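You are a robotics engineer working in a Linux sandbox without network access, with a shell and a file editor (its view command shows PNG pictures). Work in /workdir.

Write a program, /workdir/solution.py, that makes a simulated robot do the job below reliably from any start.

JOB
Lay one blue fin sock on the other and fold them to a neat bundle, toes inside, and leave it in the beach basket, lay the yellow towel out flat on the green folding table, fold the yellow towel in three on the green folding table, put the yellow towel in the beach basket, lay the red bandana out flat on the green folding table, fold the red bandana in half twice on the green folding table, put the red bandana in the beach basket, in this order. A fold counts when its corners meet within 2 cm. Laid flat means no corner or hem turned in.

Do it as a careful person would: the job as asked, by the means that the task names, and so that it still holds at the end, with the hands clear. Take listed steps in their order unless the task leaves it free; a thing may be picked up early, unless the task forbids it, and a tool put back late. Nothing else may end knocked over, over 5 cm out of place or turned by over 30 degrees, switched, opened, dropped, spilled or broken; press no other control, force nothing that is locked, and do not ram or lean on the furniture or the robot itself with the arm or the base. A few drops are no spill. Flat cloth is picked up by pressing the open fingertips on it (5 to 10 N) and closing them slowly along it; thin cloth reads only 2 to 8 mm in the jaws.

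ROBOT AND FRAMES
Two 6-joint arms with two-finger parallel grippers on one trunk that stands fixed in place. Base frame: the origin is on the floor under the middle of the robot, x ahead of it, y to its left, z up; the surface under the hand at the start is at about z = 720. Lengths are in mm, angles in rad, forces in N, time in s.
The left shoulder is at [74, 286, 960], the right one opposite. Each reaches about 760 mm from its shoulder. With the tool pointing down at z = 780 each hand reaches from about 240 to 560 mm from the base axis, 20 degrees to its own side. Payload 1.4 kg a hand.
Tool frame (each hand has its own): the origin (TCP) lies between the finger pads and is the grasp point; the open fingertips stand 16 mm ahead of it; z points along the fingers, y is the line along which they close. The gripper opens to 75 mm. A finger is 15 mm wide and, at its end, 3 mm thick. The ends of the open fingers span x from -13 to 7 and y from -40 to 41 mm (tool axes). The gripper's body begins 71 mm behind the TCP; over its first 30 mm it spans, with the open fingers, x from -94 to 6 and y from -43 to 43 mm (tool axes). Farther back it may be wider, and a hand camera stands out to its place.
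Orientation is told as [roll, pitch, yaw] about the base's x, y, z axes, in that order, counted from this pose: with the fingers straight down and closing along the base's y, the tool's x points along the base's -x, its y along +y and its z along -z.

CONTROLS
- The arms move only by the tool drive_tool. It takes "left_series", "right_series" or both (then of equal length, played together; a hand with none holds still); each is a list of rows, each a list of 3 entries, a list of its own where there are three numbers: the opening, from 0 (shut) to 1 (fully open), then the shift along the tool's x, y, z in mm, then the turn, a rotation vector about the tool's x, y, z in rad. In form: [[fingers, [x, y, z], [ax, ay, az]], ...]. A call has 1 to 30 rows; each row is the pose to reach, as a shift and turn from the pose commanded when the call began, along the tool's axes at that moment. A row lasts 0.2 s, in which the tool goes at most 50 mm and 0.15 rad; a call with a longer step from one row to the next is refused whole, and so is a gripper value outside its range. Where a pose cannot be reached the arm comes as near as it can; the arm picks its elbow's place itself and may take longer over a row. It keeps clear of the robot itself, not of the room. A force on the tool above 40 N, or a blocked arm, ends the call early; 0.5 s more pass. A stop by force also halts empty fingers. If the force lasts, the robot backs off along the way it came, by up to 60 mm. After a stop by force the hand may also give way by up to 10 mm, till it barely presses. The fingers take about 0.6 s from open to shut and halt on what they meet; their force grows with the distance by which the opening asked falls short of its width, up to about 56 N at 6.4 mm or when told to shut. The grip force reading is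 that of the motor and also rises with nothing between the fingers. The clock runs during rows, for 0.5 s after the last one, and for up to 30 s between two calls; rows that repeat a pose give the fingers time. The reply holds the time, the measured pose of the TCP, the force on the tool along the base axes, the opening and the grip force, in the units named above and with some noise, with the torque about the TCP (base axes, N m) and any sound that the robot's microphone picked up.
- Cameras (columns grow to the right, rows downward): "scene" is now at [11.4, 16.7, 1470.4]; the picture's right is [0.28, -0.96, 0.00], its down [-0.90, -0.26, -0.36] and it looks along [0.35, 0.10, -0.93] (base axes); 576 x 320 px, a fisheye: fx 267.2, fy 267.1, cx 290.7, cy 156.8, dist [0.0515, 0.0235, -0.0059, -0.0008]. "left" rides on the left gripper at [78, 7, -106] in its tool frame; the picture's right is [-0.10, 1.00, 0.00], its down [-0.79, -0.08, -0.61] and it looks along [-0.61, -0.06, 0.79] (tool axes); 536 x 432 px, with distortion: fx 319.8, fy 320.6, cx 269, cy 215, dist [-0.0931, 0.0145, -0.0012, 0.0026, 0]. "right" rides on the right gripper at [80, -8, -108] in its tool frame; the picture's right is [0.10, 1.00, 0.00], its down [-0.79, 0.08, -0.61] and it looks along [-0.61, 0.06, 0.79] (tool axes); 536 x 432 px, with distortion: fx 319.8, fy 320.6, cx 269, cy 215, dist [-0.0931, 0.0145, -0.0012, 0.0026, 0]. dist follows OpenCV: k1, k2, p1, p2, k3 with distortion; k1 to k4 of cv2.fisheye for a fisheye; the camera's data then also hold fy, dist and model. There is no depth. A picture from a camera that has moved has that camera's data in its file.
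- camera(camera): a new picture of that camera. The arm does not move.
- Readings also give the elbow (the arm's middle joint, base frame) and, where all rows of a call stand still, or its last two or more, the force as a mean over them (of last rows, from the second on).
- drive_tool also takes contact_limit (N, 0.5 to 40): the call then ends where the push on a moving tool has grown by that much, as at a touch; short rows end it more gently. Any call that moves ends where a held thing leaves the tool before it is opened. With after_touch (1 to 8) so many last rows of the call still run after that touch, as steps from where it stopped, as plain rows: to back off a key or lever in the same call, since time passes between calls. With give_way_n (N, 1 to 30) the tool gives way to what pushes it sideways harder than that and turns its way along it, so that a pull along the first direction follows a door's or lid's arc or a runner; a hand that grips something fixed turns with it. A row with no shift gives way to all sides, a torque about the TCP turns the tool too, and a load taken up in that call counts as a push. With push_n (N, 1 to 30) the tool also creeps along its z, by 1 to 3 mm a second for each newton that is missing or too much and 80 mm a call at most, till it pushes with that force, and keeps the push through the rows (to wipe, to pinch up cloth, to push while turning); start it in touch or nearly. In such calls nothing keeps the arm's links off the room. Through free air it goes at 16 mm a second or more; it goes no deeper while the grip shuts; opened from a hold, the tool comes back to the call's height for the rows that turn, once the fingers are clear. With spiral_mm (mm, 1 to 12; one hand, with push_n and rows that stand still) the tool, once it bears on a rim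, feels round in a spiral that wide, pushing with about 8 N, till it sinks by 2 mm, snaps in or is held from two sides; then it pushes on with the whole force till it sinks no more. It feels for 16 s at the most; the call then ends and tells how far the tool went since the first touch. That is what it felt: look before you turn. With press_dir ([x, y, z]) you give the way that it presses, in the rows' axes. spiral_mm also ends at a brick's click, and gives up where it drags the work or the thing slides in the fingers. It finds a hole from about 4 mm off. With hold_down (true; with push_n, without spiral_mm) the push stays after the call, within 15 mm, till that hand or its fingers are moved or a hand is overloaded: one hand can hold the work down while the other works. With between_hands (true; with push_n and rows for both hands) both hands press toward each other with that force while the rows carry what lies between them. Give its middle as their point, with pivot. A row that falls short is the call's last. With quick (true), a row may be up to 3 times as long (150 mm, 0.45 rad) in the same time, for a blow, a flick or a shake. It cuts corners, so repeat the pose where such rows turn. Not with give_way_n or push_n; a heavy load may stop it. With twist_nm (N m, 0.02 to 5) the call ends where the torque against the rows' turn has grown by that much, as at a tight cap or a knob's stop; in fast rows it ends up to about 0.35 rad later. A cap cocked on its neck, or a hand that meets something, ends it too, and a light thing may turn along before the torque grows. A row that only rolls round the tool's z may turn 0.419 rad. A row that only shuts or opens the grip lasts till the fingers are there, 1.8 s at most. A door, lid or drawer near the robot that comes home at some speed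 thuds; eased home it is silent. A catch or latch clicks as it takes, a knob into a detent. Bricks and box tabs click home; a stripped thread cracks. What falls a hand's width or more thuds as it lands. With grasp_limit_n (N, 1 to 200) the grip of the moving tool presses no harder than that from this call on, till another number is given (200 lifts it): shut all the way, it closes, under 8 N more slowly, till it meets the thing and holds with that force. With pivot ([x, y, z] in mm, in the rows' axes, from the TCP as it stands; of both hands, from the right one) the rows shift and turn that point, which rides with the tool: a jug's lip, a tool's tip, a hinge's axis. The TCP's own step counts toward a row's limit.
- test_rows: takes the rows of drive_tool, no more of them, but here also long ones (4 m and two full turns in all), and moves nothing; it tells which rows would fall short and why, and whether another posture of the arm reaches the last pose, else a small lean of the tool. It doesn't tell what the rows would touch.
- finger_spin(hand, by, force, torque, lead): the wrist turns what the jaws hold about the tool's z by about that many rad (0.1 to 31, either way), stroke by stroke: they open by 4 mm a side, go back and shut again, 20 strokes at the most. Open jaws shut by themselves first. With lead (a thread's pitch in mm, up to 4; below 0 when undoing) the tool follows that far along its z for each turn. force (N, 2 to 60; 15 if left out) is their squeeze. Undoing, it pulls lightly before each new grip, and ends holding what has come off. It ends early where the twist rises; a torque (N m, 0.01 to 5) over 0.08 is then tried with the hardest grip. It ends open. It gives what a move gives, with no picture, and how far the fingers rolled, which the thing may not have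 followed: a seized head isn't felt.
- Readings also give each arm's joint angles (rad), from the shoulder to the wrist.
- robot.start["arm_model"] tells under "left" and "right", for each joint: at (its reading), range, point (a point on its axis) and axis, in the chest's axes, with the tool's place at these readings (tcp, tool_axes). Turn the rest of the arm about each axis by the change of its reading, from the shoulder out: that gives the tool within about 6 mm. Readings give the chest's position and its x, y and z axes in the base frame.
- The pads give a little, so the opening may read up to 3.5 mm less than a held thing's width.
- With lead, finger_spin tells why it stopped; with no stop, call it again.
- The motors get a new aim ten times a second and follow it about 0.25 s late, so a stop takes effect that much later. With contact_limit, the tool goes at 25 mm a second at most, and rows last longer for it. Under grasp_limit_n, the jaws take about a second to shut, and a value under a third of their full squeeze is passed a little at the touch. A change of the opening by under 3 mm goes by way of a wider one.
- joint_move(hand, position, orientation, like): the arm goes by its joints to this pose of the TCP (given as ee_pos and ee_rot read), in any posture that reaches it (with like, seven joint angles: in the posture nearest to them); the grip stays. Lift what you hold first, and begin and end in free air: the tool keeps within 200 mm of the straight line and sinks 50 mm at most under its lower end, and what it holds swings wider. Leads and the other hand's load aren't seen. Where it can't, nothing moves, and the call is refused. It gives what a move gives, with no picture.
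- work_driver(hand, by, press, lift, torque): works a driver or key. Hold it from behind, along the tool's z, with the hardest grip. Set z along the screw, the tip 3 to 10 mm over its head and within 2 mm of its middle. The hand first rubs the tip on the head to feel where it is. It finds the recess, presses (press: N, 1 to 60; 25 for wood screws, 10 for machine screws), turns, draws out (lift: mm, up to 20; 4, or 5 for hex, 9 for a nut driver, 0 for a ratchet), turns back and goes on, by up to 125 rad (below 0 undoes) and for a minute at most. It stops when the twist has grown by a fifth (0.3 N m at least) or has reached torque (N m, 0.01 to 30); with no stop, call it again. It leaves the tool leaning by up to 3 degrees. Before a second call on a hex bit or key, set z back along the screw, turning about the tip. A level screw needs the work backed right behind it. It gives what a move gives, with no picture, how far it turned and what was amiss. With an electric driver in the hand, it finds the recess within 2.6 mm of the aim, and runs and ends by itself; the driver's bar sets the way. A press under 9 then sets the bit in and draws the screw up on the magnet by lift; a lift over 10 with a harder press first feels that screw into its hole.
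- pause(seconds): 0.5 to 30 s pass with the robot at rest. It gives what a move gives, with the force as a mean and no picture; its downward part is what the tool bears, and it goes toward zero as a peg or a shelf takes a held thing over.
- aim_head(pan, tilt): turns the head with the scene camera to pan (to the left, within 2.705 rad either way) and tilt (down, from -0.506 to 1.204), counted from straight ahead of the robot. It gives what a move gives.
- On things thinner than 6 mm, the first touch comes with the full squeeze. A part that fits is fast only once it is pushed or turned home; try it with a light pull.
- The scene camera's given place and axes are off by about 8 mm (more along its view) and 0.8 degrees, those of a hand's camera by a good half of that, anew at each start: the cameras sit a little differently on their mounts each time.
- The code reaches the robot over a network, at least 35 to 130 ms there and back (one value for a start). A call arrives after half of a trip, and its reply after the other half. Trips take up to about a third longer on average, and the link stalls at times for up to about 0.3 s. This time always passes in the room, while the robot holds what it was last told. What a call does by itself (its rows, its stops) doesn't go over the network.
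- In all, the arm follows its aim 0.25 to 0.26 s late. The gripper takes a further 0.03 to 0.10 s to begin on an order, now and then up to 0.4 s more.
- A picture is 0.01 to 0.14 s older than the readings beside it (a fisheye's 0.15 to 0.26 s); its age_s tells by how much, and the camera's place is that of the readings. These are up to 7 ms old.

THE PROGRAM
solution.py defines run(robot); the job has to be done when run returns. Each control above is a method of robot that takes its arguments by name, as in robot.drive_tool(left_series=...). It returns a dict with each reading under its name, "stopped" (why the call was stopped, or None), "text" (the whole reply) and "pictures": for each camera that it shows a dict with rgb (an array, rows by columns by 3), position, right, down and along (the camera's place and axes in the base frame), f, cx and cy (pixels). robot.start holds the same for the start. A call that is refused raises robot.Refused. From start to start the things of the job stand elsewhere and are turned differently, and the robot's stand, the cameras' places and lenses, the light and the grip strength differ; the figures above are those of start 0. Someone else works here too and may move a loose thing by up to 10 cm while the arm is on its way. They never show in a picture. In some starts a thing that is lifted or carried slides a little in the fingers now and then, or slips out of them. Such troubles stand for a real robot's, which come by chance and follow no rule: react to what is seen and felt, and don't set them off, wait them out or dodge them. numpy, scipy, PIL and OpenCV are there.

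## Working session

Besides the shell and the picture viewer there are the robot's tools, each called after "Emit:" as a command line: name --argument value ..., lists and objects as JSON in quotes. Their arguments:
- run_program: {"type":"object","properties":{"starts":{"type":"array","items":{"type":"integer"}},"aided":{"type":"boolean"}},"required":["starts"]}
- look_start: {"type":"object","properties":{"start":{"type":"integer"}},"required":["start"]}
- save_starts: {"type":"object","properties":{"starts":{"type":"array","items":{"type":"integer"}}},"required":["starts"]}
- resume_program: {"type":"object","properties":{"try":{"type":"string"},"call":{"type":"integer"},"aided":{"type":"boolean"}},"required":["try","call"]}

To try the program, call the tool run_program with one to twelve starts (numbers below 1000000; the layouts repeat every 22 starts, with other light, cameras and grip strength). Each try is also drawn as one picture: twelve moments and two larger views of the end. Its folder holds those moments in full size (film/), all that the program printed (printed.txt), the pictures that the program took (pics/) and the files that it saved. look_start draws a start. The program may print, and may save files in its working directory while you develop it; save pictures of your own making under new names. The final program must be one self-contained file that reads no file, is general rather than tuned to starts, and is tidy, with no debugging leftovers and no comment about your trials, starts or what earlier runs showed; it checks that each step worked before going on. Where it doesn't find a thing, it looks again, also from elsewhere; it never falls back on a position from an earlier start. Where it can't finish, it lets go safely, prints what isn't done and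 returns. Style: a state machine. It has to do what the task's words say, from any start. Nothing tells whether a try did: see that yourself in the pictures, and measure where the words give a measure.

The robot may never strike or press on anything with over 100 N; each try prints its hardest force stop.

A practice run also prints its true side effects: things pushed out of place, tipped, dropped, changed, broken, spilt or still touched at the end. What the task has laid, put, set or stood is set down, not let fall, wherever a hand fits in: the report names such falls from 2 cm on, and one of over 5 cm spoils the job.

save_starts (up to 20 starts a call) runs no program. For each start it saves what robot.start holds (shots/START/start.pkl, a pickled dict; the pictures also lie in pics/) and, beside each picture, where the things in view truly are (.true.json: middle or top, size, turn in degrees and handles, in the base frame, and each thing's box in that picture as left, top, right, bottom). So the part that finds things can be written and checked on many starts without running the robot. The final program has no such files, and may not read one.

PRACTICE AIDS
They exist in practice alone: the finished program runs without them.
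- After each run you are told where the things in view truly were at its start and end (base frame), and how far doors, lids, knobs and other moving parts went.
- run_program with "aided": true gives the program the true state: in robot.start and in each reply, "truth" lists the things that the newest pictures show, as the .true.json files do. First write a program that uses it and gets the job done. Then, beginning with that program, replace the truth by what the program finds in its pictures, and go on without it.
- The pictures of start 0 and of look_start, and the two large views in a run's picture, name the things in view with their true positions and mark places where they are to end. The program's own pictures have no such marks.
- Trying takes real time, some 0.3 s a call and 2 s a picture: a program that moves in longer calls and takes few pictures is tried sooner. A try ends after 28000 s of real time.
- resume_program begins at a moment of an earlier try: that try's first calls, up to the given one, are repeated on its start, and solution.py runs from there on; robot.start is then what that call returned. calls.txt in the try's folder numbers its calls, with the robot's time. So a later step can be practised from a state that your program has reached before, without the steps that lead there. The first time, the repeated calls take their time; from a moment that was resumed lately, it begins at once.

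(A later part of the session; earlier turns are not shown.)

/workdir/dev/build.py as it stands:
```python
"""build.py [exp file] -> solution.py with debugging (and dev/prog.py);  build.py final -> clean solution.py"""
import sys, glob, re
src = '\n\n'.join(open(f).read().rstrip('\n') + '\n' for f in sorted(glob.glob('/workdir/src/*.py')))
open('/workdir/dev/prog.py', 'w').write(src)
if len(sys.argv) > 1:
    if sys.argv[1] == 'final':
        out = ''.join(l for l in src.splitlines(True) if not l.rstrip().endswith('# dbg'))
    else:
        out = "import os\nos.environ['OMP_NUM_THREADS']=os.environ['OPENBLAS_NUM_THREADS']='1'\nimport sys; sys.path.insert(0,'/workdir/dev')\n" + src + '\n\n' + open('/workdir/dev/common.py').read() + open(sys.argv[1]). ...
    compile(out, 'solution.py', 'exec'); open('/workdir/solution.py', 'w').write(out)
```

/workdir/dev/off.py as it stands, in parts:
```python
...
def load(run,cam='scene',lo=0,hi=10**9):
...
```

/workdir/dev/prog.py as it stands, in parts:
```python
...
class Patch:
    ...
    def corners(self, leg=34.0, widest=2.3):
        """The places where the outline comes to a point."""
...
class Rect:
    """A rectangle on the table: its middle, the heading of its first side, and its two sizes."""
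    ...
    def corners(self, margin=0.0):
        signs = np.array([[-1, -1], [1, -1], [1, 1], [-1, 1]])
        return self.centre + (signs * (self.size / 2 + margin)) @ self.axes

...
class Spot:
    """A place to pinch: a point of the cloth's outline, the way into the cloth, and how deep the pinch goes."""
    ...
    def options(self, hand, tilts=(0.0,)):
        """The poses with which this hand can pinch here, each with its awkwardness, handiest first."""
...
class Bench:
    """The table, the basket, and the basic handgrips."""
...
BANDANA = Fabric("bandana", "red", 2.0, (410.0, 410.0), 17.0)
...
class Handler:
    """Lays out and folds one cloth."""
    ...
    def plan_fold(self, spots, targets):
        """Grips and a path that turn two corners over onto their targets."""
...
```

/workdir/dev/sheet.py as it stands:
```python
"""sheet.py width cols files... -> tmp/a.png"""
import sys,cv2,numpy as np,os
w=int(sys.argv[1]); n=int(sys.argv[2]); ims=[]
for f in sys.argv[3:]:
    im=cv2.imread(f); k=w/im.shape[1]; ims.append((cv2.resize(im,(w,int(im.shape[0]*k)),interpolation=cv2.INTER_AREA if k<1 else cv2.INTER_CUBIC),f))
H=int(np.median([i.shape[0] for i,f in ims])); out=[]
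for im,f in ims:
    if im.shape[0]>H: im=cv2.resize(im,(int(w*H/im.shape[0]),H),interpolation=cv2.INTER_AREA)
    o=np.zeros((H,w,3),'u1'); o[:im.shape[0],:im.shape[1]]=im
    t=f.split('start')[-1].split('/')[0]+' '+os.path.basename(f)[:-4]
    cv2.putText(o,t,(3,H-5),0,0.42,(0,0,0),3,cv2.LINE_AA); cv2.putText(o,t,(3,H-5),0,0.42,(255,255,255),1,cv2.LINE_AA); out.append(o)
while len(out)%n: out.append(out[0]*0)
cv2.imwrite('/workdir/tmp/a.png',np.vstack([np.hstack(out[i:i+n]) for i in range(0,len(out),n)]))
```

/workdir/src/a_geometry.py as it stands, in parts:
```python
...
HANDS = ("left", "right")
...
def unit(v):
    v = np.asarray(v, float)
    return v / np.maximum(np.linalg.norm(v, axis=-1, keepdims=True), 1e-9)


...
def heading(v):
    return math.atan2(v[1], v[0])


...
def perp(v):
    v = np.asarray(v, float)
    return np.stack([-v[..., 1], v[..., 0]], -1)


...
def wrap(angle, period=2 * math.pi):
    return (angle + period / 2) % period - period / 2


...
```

```bash
cd /workdir && cat dev/exp2.py; ls runs/006_start11/dbg runs/006_start6/dbg runs/006_start14/dbg runs/006_start12/dbg; W=200 dev/lg runs/006_start6/log.txt | tail -20
```

```text
def tid(name,p):
    d=dist(corners(name)[:,:2],p); return int(d.argmin()) if d.min()<22 else None
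def spot(h,c,mode):
    if mode=='across': return pinch_pose(h,c.point+24*c.inward,perp(c.inward),40)
    return pinch_pose(h,c.point+24*c.inward,c.inward,36)
def grip(b,h,c,name,mode):
    rig=b.rig; p=spot(h,c,mode); b.travel({h:altered(p,height=75,gap=70)})
    ch=b.close_look(h,c.point); cs=[k for q in ch.patches(name,1500) for k in q.corners()]
    k=min(cs,key=lambda k:dist(k.point,c.point),default=c)
    if dist(k.point,c.point)<30 and spot(h,k,mode) is not None: p=spot(h,k,mode)
    note('corner',c.point,k.point,'sq',c.squareness(),k.squareness(),k.angle,k.crook,k.blunt,'true',corners(name)[dist(corners(name)[:,:2],k.point).argmin()],'pose',p,'dyaw',wrap(p[YAW]-heading(k.inward)))
    show('grip',ch,[],[k.point,p[:2],corners(name)])
    rig.move({h:altered(p,height=50)}); b.pinch({h:p},5 if name=='yellow' else 2); rig.snapshot(h)
    rig.move({h:altered(p,height=80,gap=0)},speed=100); rig.snapshot(h)
    d=dist(corners(name),rig.arms[h].tip()); note('held',rig.arms[h].width,d)
    return int(d.argmin()) if d.min()<45 else None
def experiment(robot):
    b=setup(robot); rig=b.rig; snap(b,'s')
    name,mode={11:('yellow','across'),10:('yellow','along'),6:('yellow','across'),14:('red','across'),4:('red','along'),20:('red','across')}[START]
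    for t in debug.truth('blue'): toss(b,np.array(t['centre'][:2])-[0,15])
    holder=None; hid=None
    for it in range(7):
        b.park([h for h in HANDS if h!=holder]); ch=b.overview(); P=ch.patches(name,3000,b.on_table(ch))[0]
        opts=[]
        for c in P.corners():
            for h in HANDS:
                if h!=holder and spot(h,c,mode) is not None and (holder is None or arms_gap(*[(rig.pose(x) if x==holder else spot(h,c,mode)) for x in HANDS])>20):
                    i=tid(name,c.point)
                    opts.append((c.squareness()+(i is not None and i!=hid)+0.7*(None not in(i,hid) and (i-hid)%2==1)-dist(c.point,ARM_BASE[h])/5000,h,c,i))
        show('opts',ch,[P.outline],[[o[2].point for o in opts],corners(name)]); note('opts',[(round(o[0],2),o[1][0],o[3]) for o in opts])
        _,h,c,i=max(opts,key=lambda o:o[0]); i=grip(b,h,c,name,mode)
        if i is None and rig.arms[h].width<0.35: b.release([h]); continue
        if holder and None not in(i,hid) and ((i-hid)%2==1 or it>3): break
        if holder: rig.move({holder:altered(rig.pose(holder),height=20)}); b.release([holder]); b.park([holder])
        holder,hid=h,i; s=SIDE[h]
        rig.move({h:[stance(h,rig.pose(h)[:2],250) if rig.pose(h)[0]>330 else altered(rig.pose(h),height=200),stance(h,(430,-120*s),620)]},speed=240); rig.snapshot('scene')
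        note('hang',rig.arms[h].width,dist(corners(name),rig.arms[h].tip()))
        rig.move({h:[stance(h,(420,60*s),330),stance(h,(410,250*s),70)]},speed=200)
    d=200
    while d<700:
        rig.move({h:stance(h,(500,SIDE[h]*d/2),500,yaw=-0.5*SIDE[h]) for h in HANDS})
        m=dist(*[a.tip() for a in rig.arms.values()]); note('stretch',d,m,[(a.force,a.width) for a in rig.arms.values()])
        if d-m>14: break
        d+=30
    d=m; snap(b,'stretched'); C=corners(name); note(C,dist(C,np.roll(C,1,0)))
    rig.move({h:[stance(h,(x,SIDE[h]*d/2),z,yaw=-0.5*SIDE[h]) for x,z in((620,470),(430,200),(280,30),(250,8))] for h in HANDS},speed=180)
    b.release(HANDS); b.park(); snap(b,'laid'); C=corners(name); note(C,dist(C,np.roll(C,1,0)),debug.truth(name)[0]['lies_open'])
    for h in HANDS:
        b.travel({h:b.viewpoint(h,np.array([340,80*SIDE[h]]),220)}); rig.snapshot(h); b.park([h])
runs/006_start11/dbg:
001_0010_survey.jpg
002_0066_survey.jpg
003_0089_start.jpg
004_0104_hang.jpg
005_0107_tail.jpg

runs/006_start12/dbg:
001_0010_survey.jpg
002_0067_survey.jpg
003_0069_start.jpg
004_0069_socks.jpg
005_0089_stacked.jpg
006_0110_fold.jpg
007_0129_fold.jpg

runs/006_start14/dbg:
001_0010_survey.jpg
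002_0065_survey.jpg
003_0088_start.jpg
004_0103_hang.jpg
005_0106_tail.jpg
006_0124_stretched.jpg
007_0130_laid.jpg

runs/006_start6/dbg:
001_0010_survey.jpg
002_0066_survey.jpg
003_0068_start.jpg
004_0068_socks.jpg
005_0088_stacked.jpg
006_0109_fold.jpg
007_0128_fold.jpg
[10 11s] table [510 -29.5] [654 1197] basket [464.83 -439.72] [397.83 290.06] -0.02
[56 64s] calib [0.6 0.5 0.4 0.5 0.5 0.6 0.4 0.5 0.6 0.6] 20 [3 -4 4 7 8 0 1 5 -8 12 8 -52 -0 1 1 2 -1 11 -9 3 -4 3 10 -29 -6 -27 -38 -9 4 -1 -8 3 -6 -7 -9 -1 1]
[66 74s] table [516 -43] [690 1200] basket [474.93 -452.54] [397.63 292.86] -0.03
[75 85s] pinch {left: [265 -39 725] [2.9 -1.9 6.7] -8 right: [521 -213 722] [0  0.4 4.5] -12}
[77 90s] width {left: 2.5 right: 3.3}
[82 92s] lifted {left: 2.5 right: 3.3}
[88 118s] [[[229 135 724] [343 -50 722] [566 -33 722] [556 43 725]] [[227 133 736] [357 -14 725] [563 -19 728] [557 23 728]]]
[96 125s] pinch {left: [245 114 723] [-1.1 -0.7 6.3] -6}
[98 133s] width {left: 4.8}
[101 134s] lifted {left: 4.7}
[109 146s] [[[396 13 750] [330 -37 725] [551 -27 722] [540 48 725]] [[402 15 772] [375 -30 731] [545 -13 727] [542 28 728]]]
[115 152s] pinch {left: [537 0 724] [-2  1.1 2.3] -6}
[117 159s] width {left: 5.0}
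[120 160s] lifted {left: 5.0}
[128 172s] [[[360 22 741] [355 -48 721] [298 -11 749] [296 23 738]] [[347 -7 738] [380 -13 725] [281 -33 735] [263 -2 729]]]
[128 172s] real 384.64
```

```bash
cd /workdir && ls runs/006_start6/pics runs/006_start6/film runs/006_start6 | head -90 | tr '\n' ' '; python3 dev/sheet.py 400 4 $(ls runs/006_start6/pics/*.png | tail -16)
```

```text
runs/006_start6: calls.txt dbg film film.png full.txt log.txt meta pics printed.txt solution.py  runs/006_start6/film: 00_0s.png 01_8s.png 02_18s.png 03_29s.png 04_47s.png 05_64s.png 06_74s.png 07_89s.png 08_118s.png 09_132s.png 10_158s.png 11_172s.png  runs/006_start6/pics: 000_left.json 000_left.png 000_right.json 000_right.png 000_scene.json 000_scene.png 005_scene.json 005_scene.png 008_scene.json 008_scene.png 011_scene.json 011_scene.png 013_scene.json 013_scene.png 016_left.json 016_left.png 020_left.json 020_left.png 023_left.json 023_left.png 027_left.json 027_left.png 030_left.json 030_left.png 043_right.json 043_right.png 046_right.json 046_right.png 050_right.json 050_right.png 053_right.json 053_right.png 057_right.json 057_right.png 070_scene.json 070_scene.png 073_scene.json 073_scene.png 076_scene.json 076_scene.png 078_scene.json 078_scene.png 080_left.json 080_left.png 081_right.json 081_right.png 090_left.json 090_left.png 091_right.json 091_right.png 093_left.json 093_left.png 094_right.json 094_right.png 102_scene.json 102_scene.png 104_left.json 104_left.png 106_left.json 106_left.png 115_left.json 115_left.png 117_left.json 
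```

View /workdir/tmp/a.png

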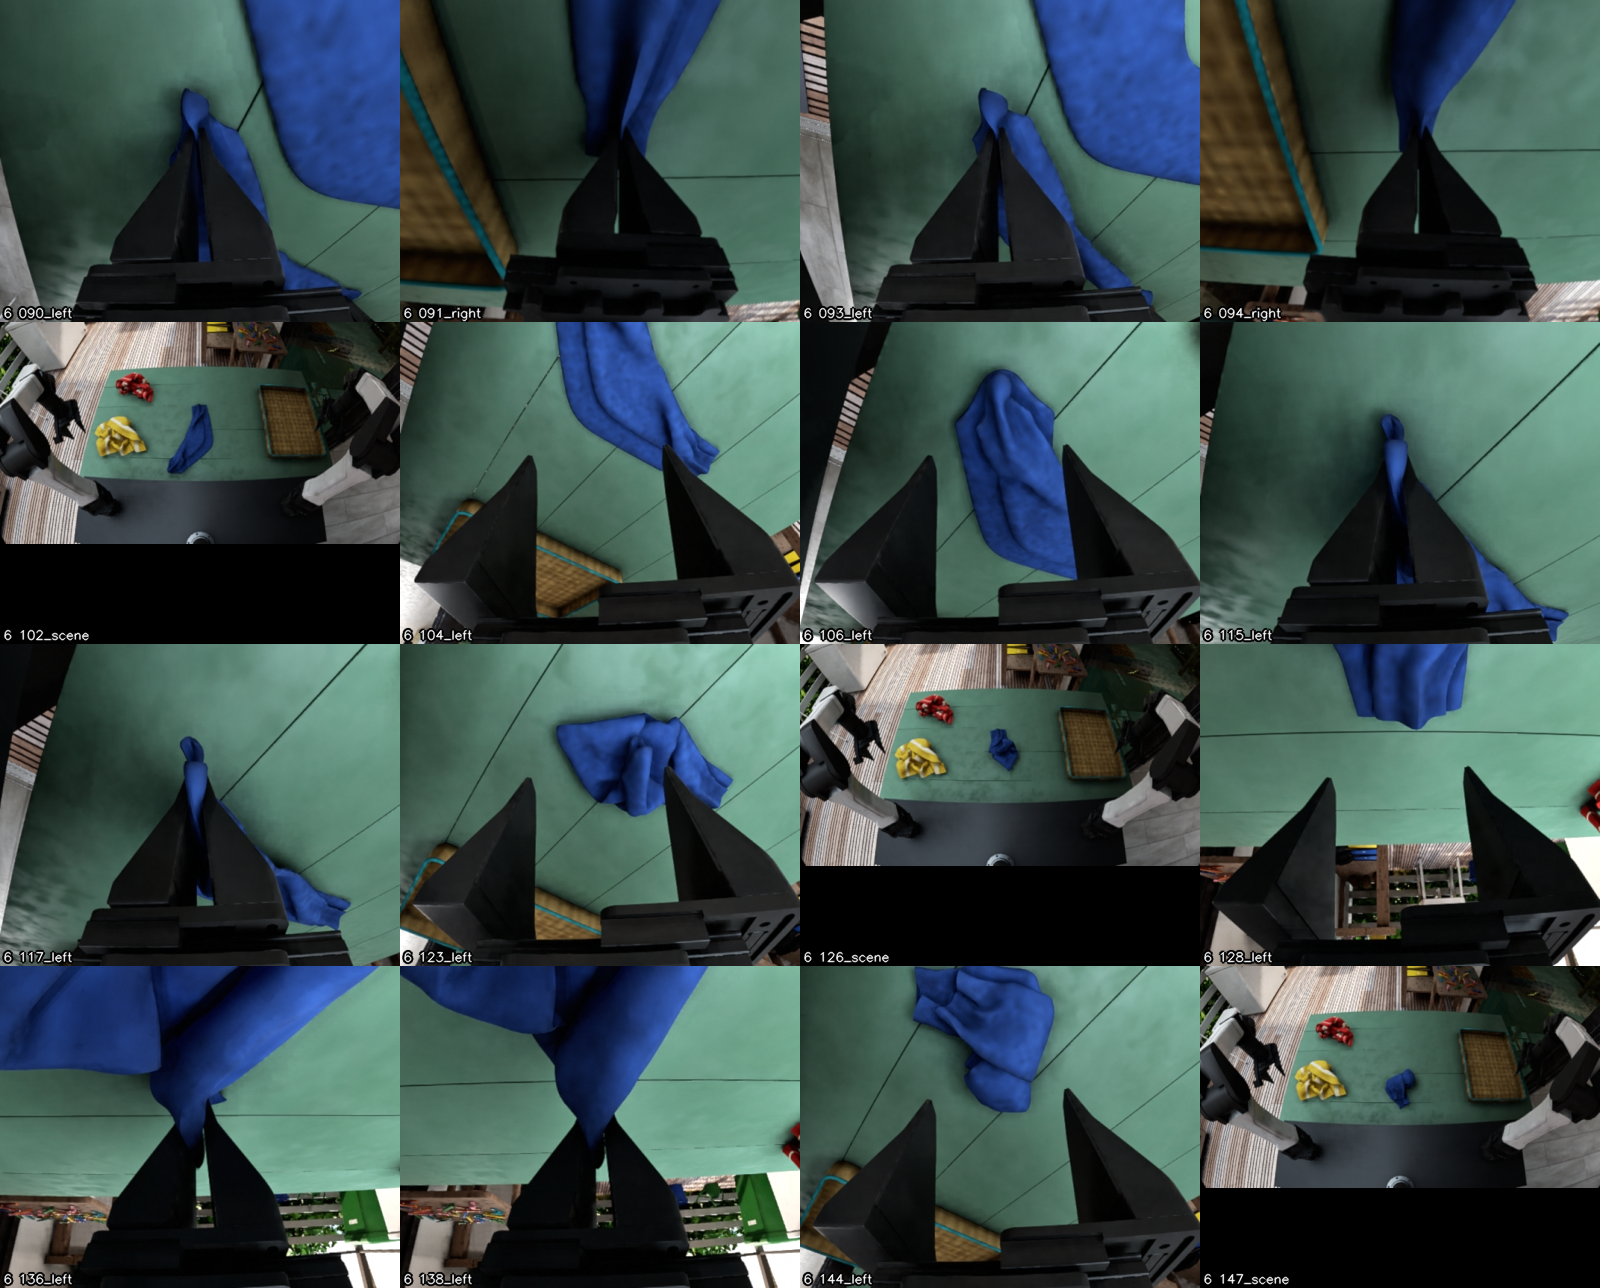

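```bash
cd /workdir && python3 dev/build.py && cat > tmp/t2.py <<'E'
import sys; sys.path.insert(0,'/workdir/dev')
from off import *
import json
for s in range(22):
    T={}
    for f in glob.glob(f'shots/{s}/**/*.true.json',recursive=True):
        for t in json.load(open(f))['things']: T[(t['name'],str(t.get('centre')))]=t
    out=[]
    for (n,_),t in T.items():
        if 'sock' in n:
            C=np.array(t['own_corners'])[:,:2]; ank=(C[1]+np.array(t['neck'][:2]))/2; toe=C[0]; cuff=(C[2]+C[3])/2
            for p in(toe,cuff):
                sp=Spot(p,ank-p,28,40,1.6); o=''
                for h in HANDS:
                    op=sp.options(h)
                    if op: o+=h[0]+'%d'%round(np.degrees(abs(wrap(heading(perp(sp.inward))-op[0][1][3],np.pi))))
                out.append('%d,%d %s'%(*p,o))
    b=[t for (n,_),t in T.items() if 'basket' in n]; L={n[0]:t['centre'][:2] for (n,_),t in T.items() if n[0] in 'yr'}
    print(s,' | '.join(out),'B',b and b[0]['top'][:2],L)
E
python3 tmp/t2.py | sed 's/\.0//g'
cat > tmp/t3.py <<'E'
import sys; sys.path.insert(0,'/workdir/dev')
from off import *
H=Handler(Bench(None),BANDANA)
def ch(P,i,j,share,slack):
    c=P.mean(0); o={0:1,1:0,2:3,3:2} if {i,j} in({0,3},{1,2}) else {0:3,3:0,1:2,2:1}
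    return [Spot(P[k],unit(P[k-1]-P[k])+unit(P[(k+1)%4]-P[k]),24,40,slack,True) for k in(i,j)],[P[k]+share*(P[o[k]]-P[k]) for k in (i,j)]
for slack in(0.3,0.8):
  for th in(0,0.25,-0.25,-0.5):
    for x in(330,370,410):
        print(slack,th,x,[(lambda p: p and round(sum(g.cost for g in p[0].values()),1))(H.plan_fold(*ch(Rect((x,y),th,(205,410)).corners(),2,3,1,slack))) for y in(-150,-100,-50,0,50)])
E
time python3 tmp/t3.py | sed 's/np.float64//g'
```

```text
0 721,-184  | 389,-54 l0r0 | 696,-41  | 405,165 l0r0 B [550, 400] {'y': [609, -442], 'r': [309, -422]}
1 229,234 l0r30 | 561,104 l0r45 | 254,91 l0r0 | 545,-115 l45r0 B [400, -350] {'y': [301, 445], 'r': [640, 426]}
2 229,34 l0r0 | 561,-95 l30r0 | 254,-109 l0r0 | 545,-315 r0 B [493, -573] {'y': [361, 273], 'r': [662, 245]}
3 229,-166 l0r0 | 561,-295 r0 | 254,-309 r0 | 545,-515 r0 B [400, -750] {'y': [385, 47], 'r': [653, 96]}
4 229,134 l0r15 | 561,4 l0r0 | 254,-9 l0r0 | 545,-215 r0 B [562, -427] {'y': [327, 296], 'r': [604, 299]}
5 179,-116  | 511,-245 r0 | 204,-259 r0 | 495,-465 r0 B [] {'y': [269, 125], 'r': [561, 94]}
6 229,134 l0r15 | 561,4 l0r0 | 254,-9 l0r0 | 545,-215 r0 B [477, -447] {'y': [391, 384], 'r': [680, 348]}
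7 279,84 l0r0 | 611,-45 r15 | 304,-59 l0r0 | 595,-265 r0 B [476, -513] {'y': [428, 295], 'r': [726, 331]}
8 279,84 l0r0 | 611,-45 r15 | 304,-59 l0r0 | 595,-265 r0 B [450, -500] {'y': [338, 275], 'r': [657, 267]}
9 229,-166 l0r0 | 561,-295 r0 | 254,-309 r0 | 545,-515 r0 B [400, -750] {'y': [313, -8], 'r': [656, 1]}
10 229,134 l0r15 | 561,4 l0r0 | 254,-9 l0r0 | 545,-215 r0 B [430, -433] {'y': [305, 377], 'r': [618, 401]}
11 229,134 l0r15 | 561,4 l0r0 | 254,-9 l0r0 | 545,-215 r0 B [400, -450] {'y': [371, 385], 'r': [637, 309]}
12 229,134 l0r15 | 561,4 l0r0 | 254,-9 l0r0 | 545,-215 r0 B [463, -470] {'y': [382, 387], 'r': [680, 348]}
13 229,-166 l0r0 | 561,-295 r0 | 254,-309 r0 | 545,-515 r0 B [444, -781] {'y': [341, 63], 'r': [639, 35]}
14 229,134 l0r15 | 561,4 l0r0 | 254,-9 l0r0 | 545,-215 r0 B [390, -473] {'y': [283, 346], 'r': [571, 309]}
15 279,84 l0r0 | 611,-45 r15 | 304,-59 l0r0 | 595,-265 r0 B [450, -500] {'y': [359, 233], 'r': [704, 323]}
16 721,-184  | 389,-54 l0r0 | 696,-41  | 405,165 l0r0 B [523, 425] {'y': [624, -412], 'r': [321, -359]}
17 229,34 l0r0 | 561,-95 l30r0 | 254,-109 l0r0 | 545,-315 r0 B [400, -550] {'y': [350, 301], 'r': [667, 280]}
18 229,134 l0r15 | 561,4 l0r0 | 254,-9 l0r0 | 545,-215 r0 B [400, -450] {'y': [394, 301], 'r': [637, 387]}
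19 229,34 l0r0 | 561,-95 l30r0 | 254,-109 l0r0 | 545,-315 r0 B [400, -550] {'y': [330, 307], 'r': [620, 267]}
20 229,34 l0r0 | 561,-95 l30r0 | 254,-109 l0r0 | 545,-315 r0 B [400, -550] {'y': [291, 246], 'r': [570, 242]}
21 279,84 l0r0 | 611,-45 r15 | 304,-59 l0r0 | 595,-265 r0 B [450, -500] {'y': [325, 255], 'r': [663, 351]}
0.3 0 330 [None, (1.7), (1.8), (1.6), None]
0.3 0 370 [(1.8), (2.0), (1.6), (1.2), (1.3)]
0.3 0 410 [(2.4), None, (1.6), (1.4), (1.2)]
0.3 0.25 330 [None, None, None, None, None]
0.3 0.25 370 [(2.0), (2.7), (2.3), (2.0), (1.6)]
0.3 0.25 410 [None, None, (2.0), (1.5), (1.4)]
0.3 -0.25 330 [None, None, None, None, None]
0.3 -0.25 370 [None, None, (1.5), (1.4), (1.2)]
0.3 -0.25 410 [None, (1.9), (1.6), (1.4), None]
0.3 -0.5 330 [None, None, None, None, None]
0.3 -0.5 370 [None, None, None, None, None]
0.3 -0.5 410 [None, None, None, None, None]
0.8 0 330 [None, (1.7), (1.8), (1.6), (1.7)]
0.8 0 370 [(1.8), (1.9), (1.6), (1.2), (1.3)]
0.8 0 410 [(2.3), None, (1.6), (1.4), (1.2)]
0.8 0.25 330 [None, None, None, None, None]
0.8 0.25 370 [(2.0), None, (2.3), (2.0), (1.6)]
0.8 0.25 410 [None, None, (2.0), (1.5), (1.4)]
0.8 -0.25 330 [None, None, None, None, None]
0.8 -0.25 370 [None, None, (1.5), (1.4), (1.2)]
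0.8 -0.25 410 [(2.2), (1.9), (1.6), (1.4), None]
0.8 -0.5 330 [None, None, None, None, None]
0.8 -0.5 370 [None, None, None, None, None]
0.8 -0.5 410 [(2.4), (3.5), None, None, None]
real	1m40.197s
user	1m40.299s
sys	0m0.046s
```

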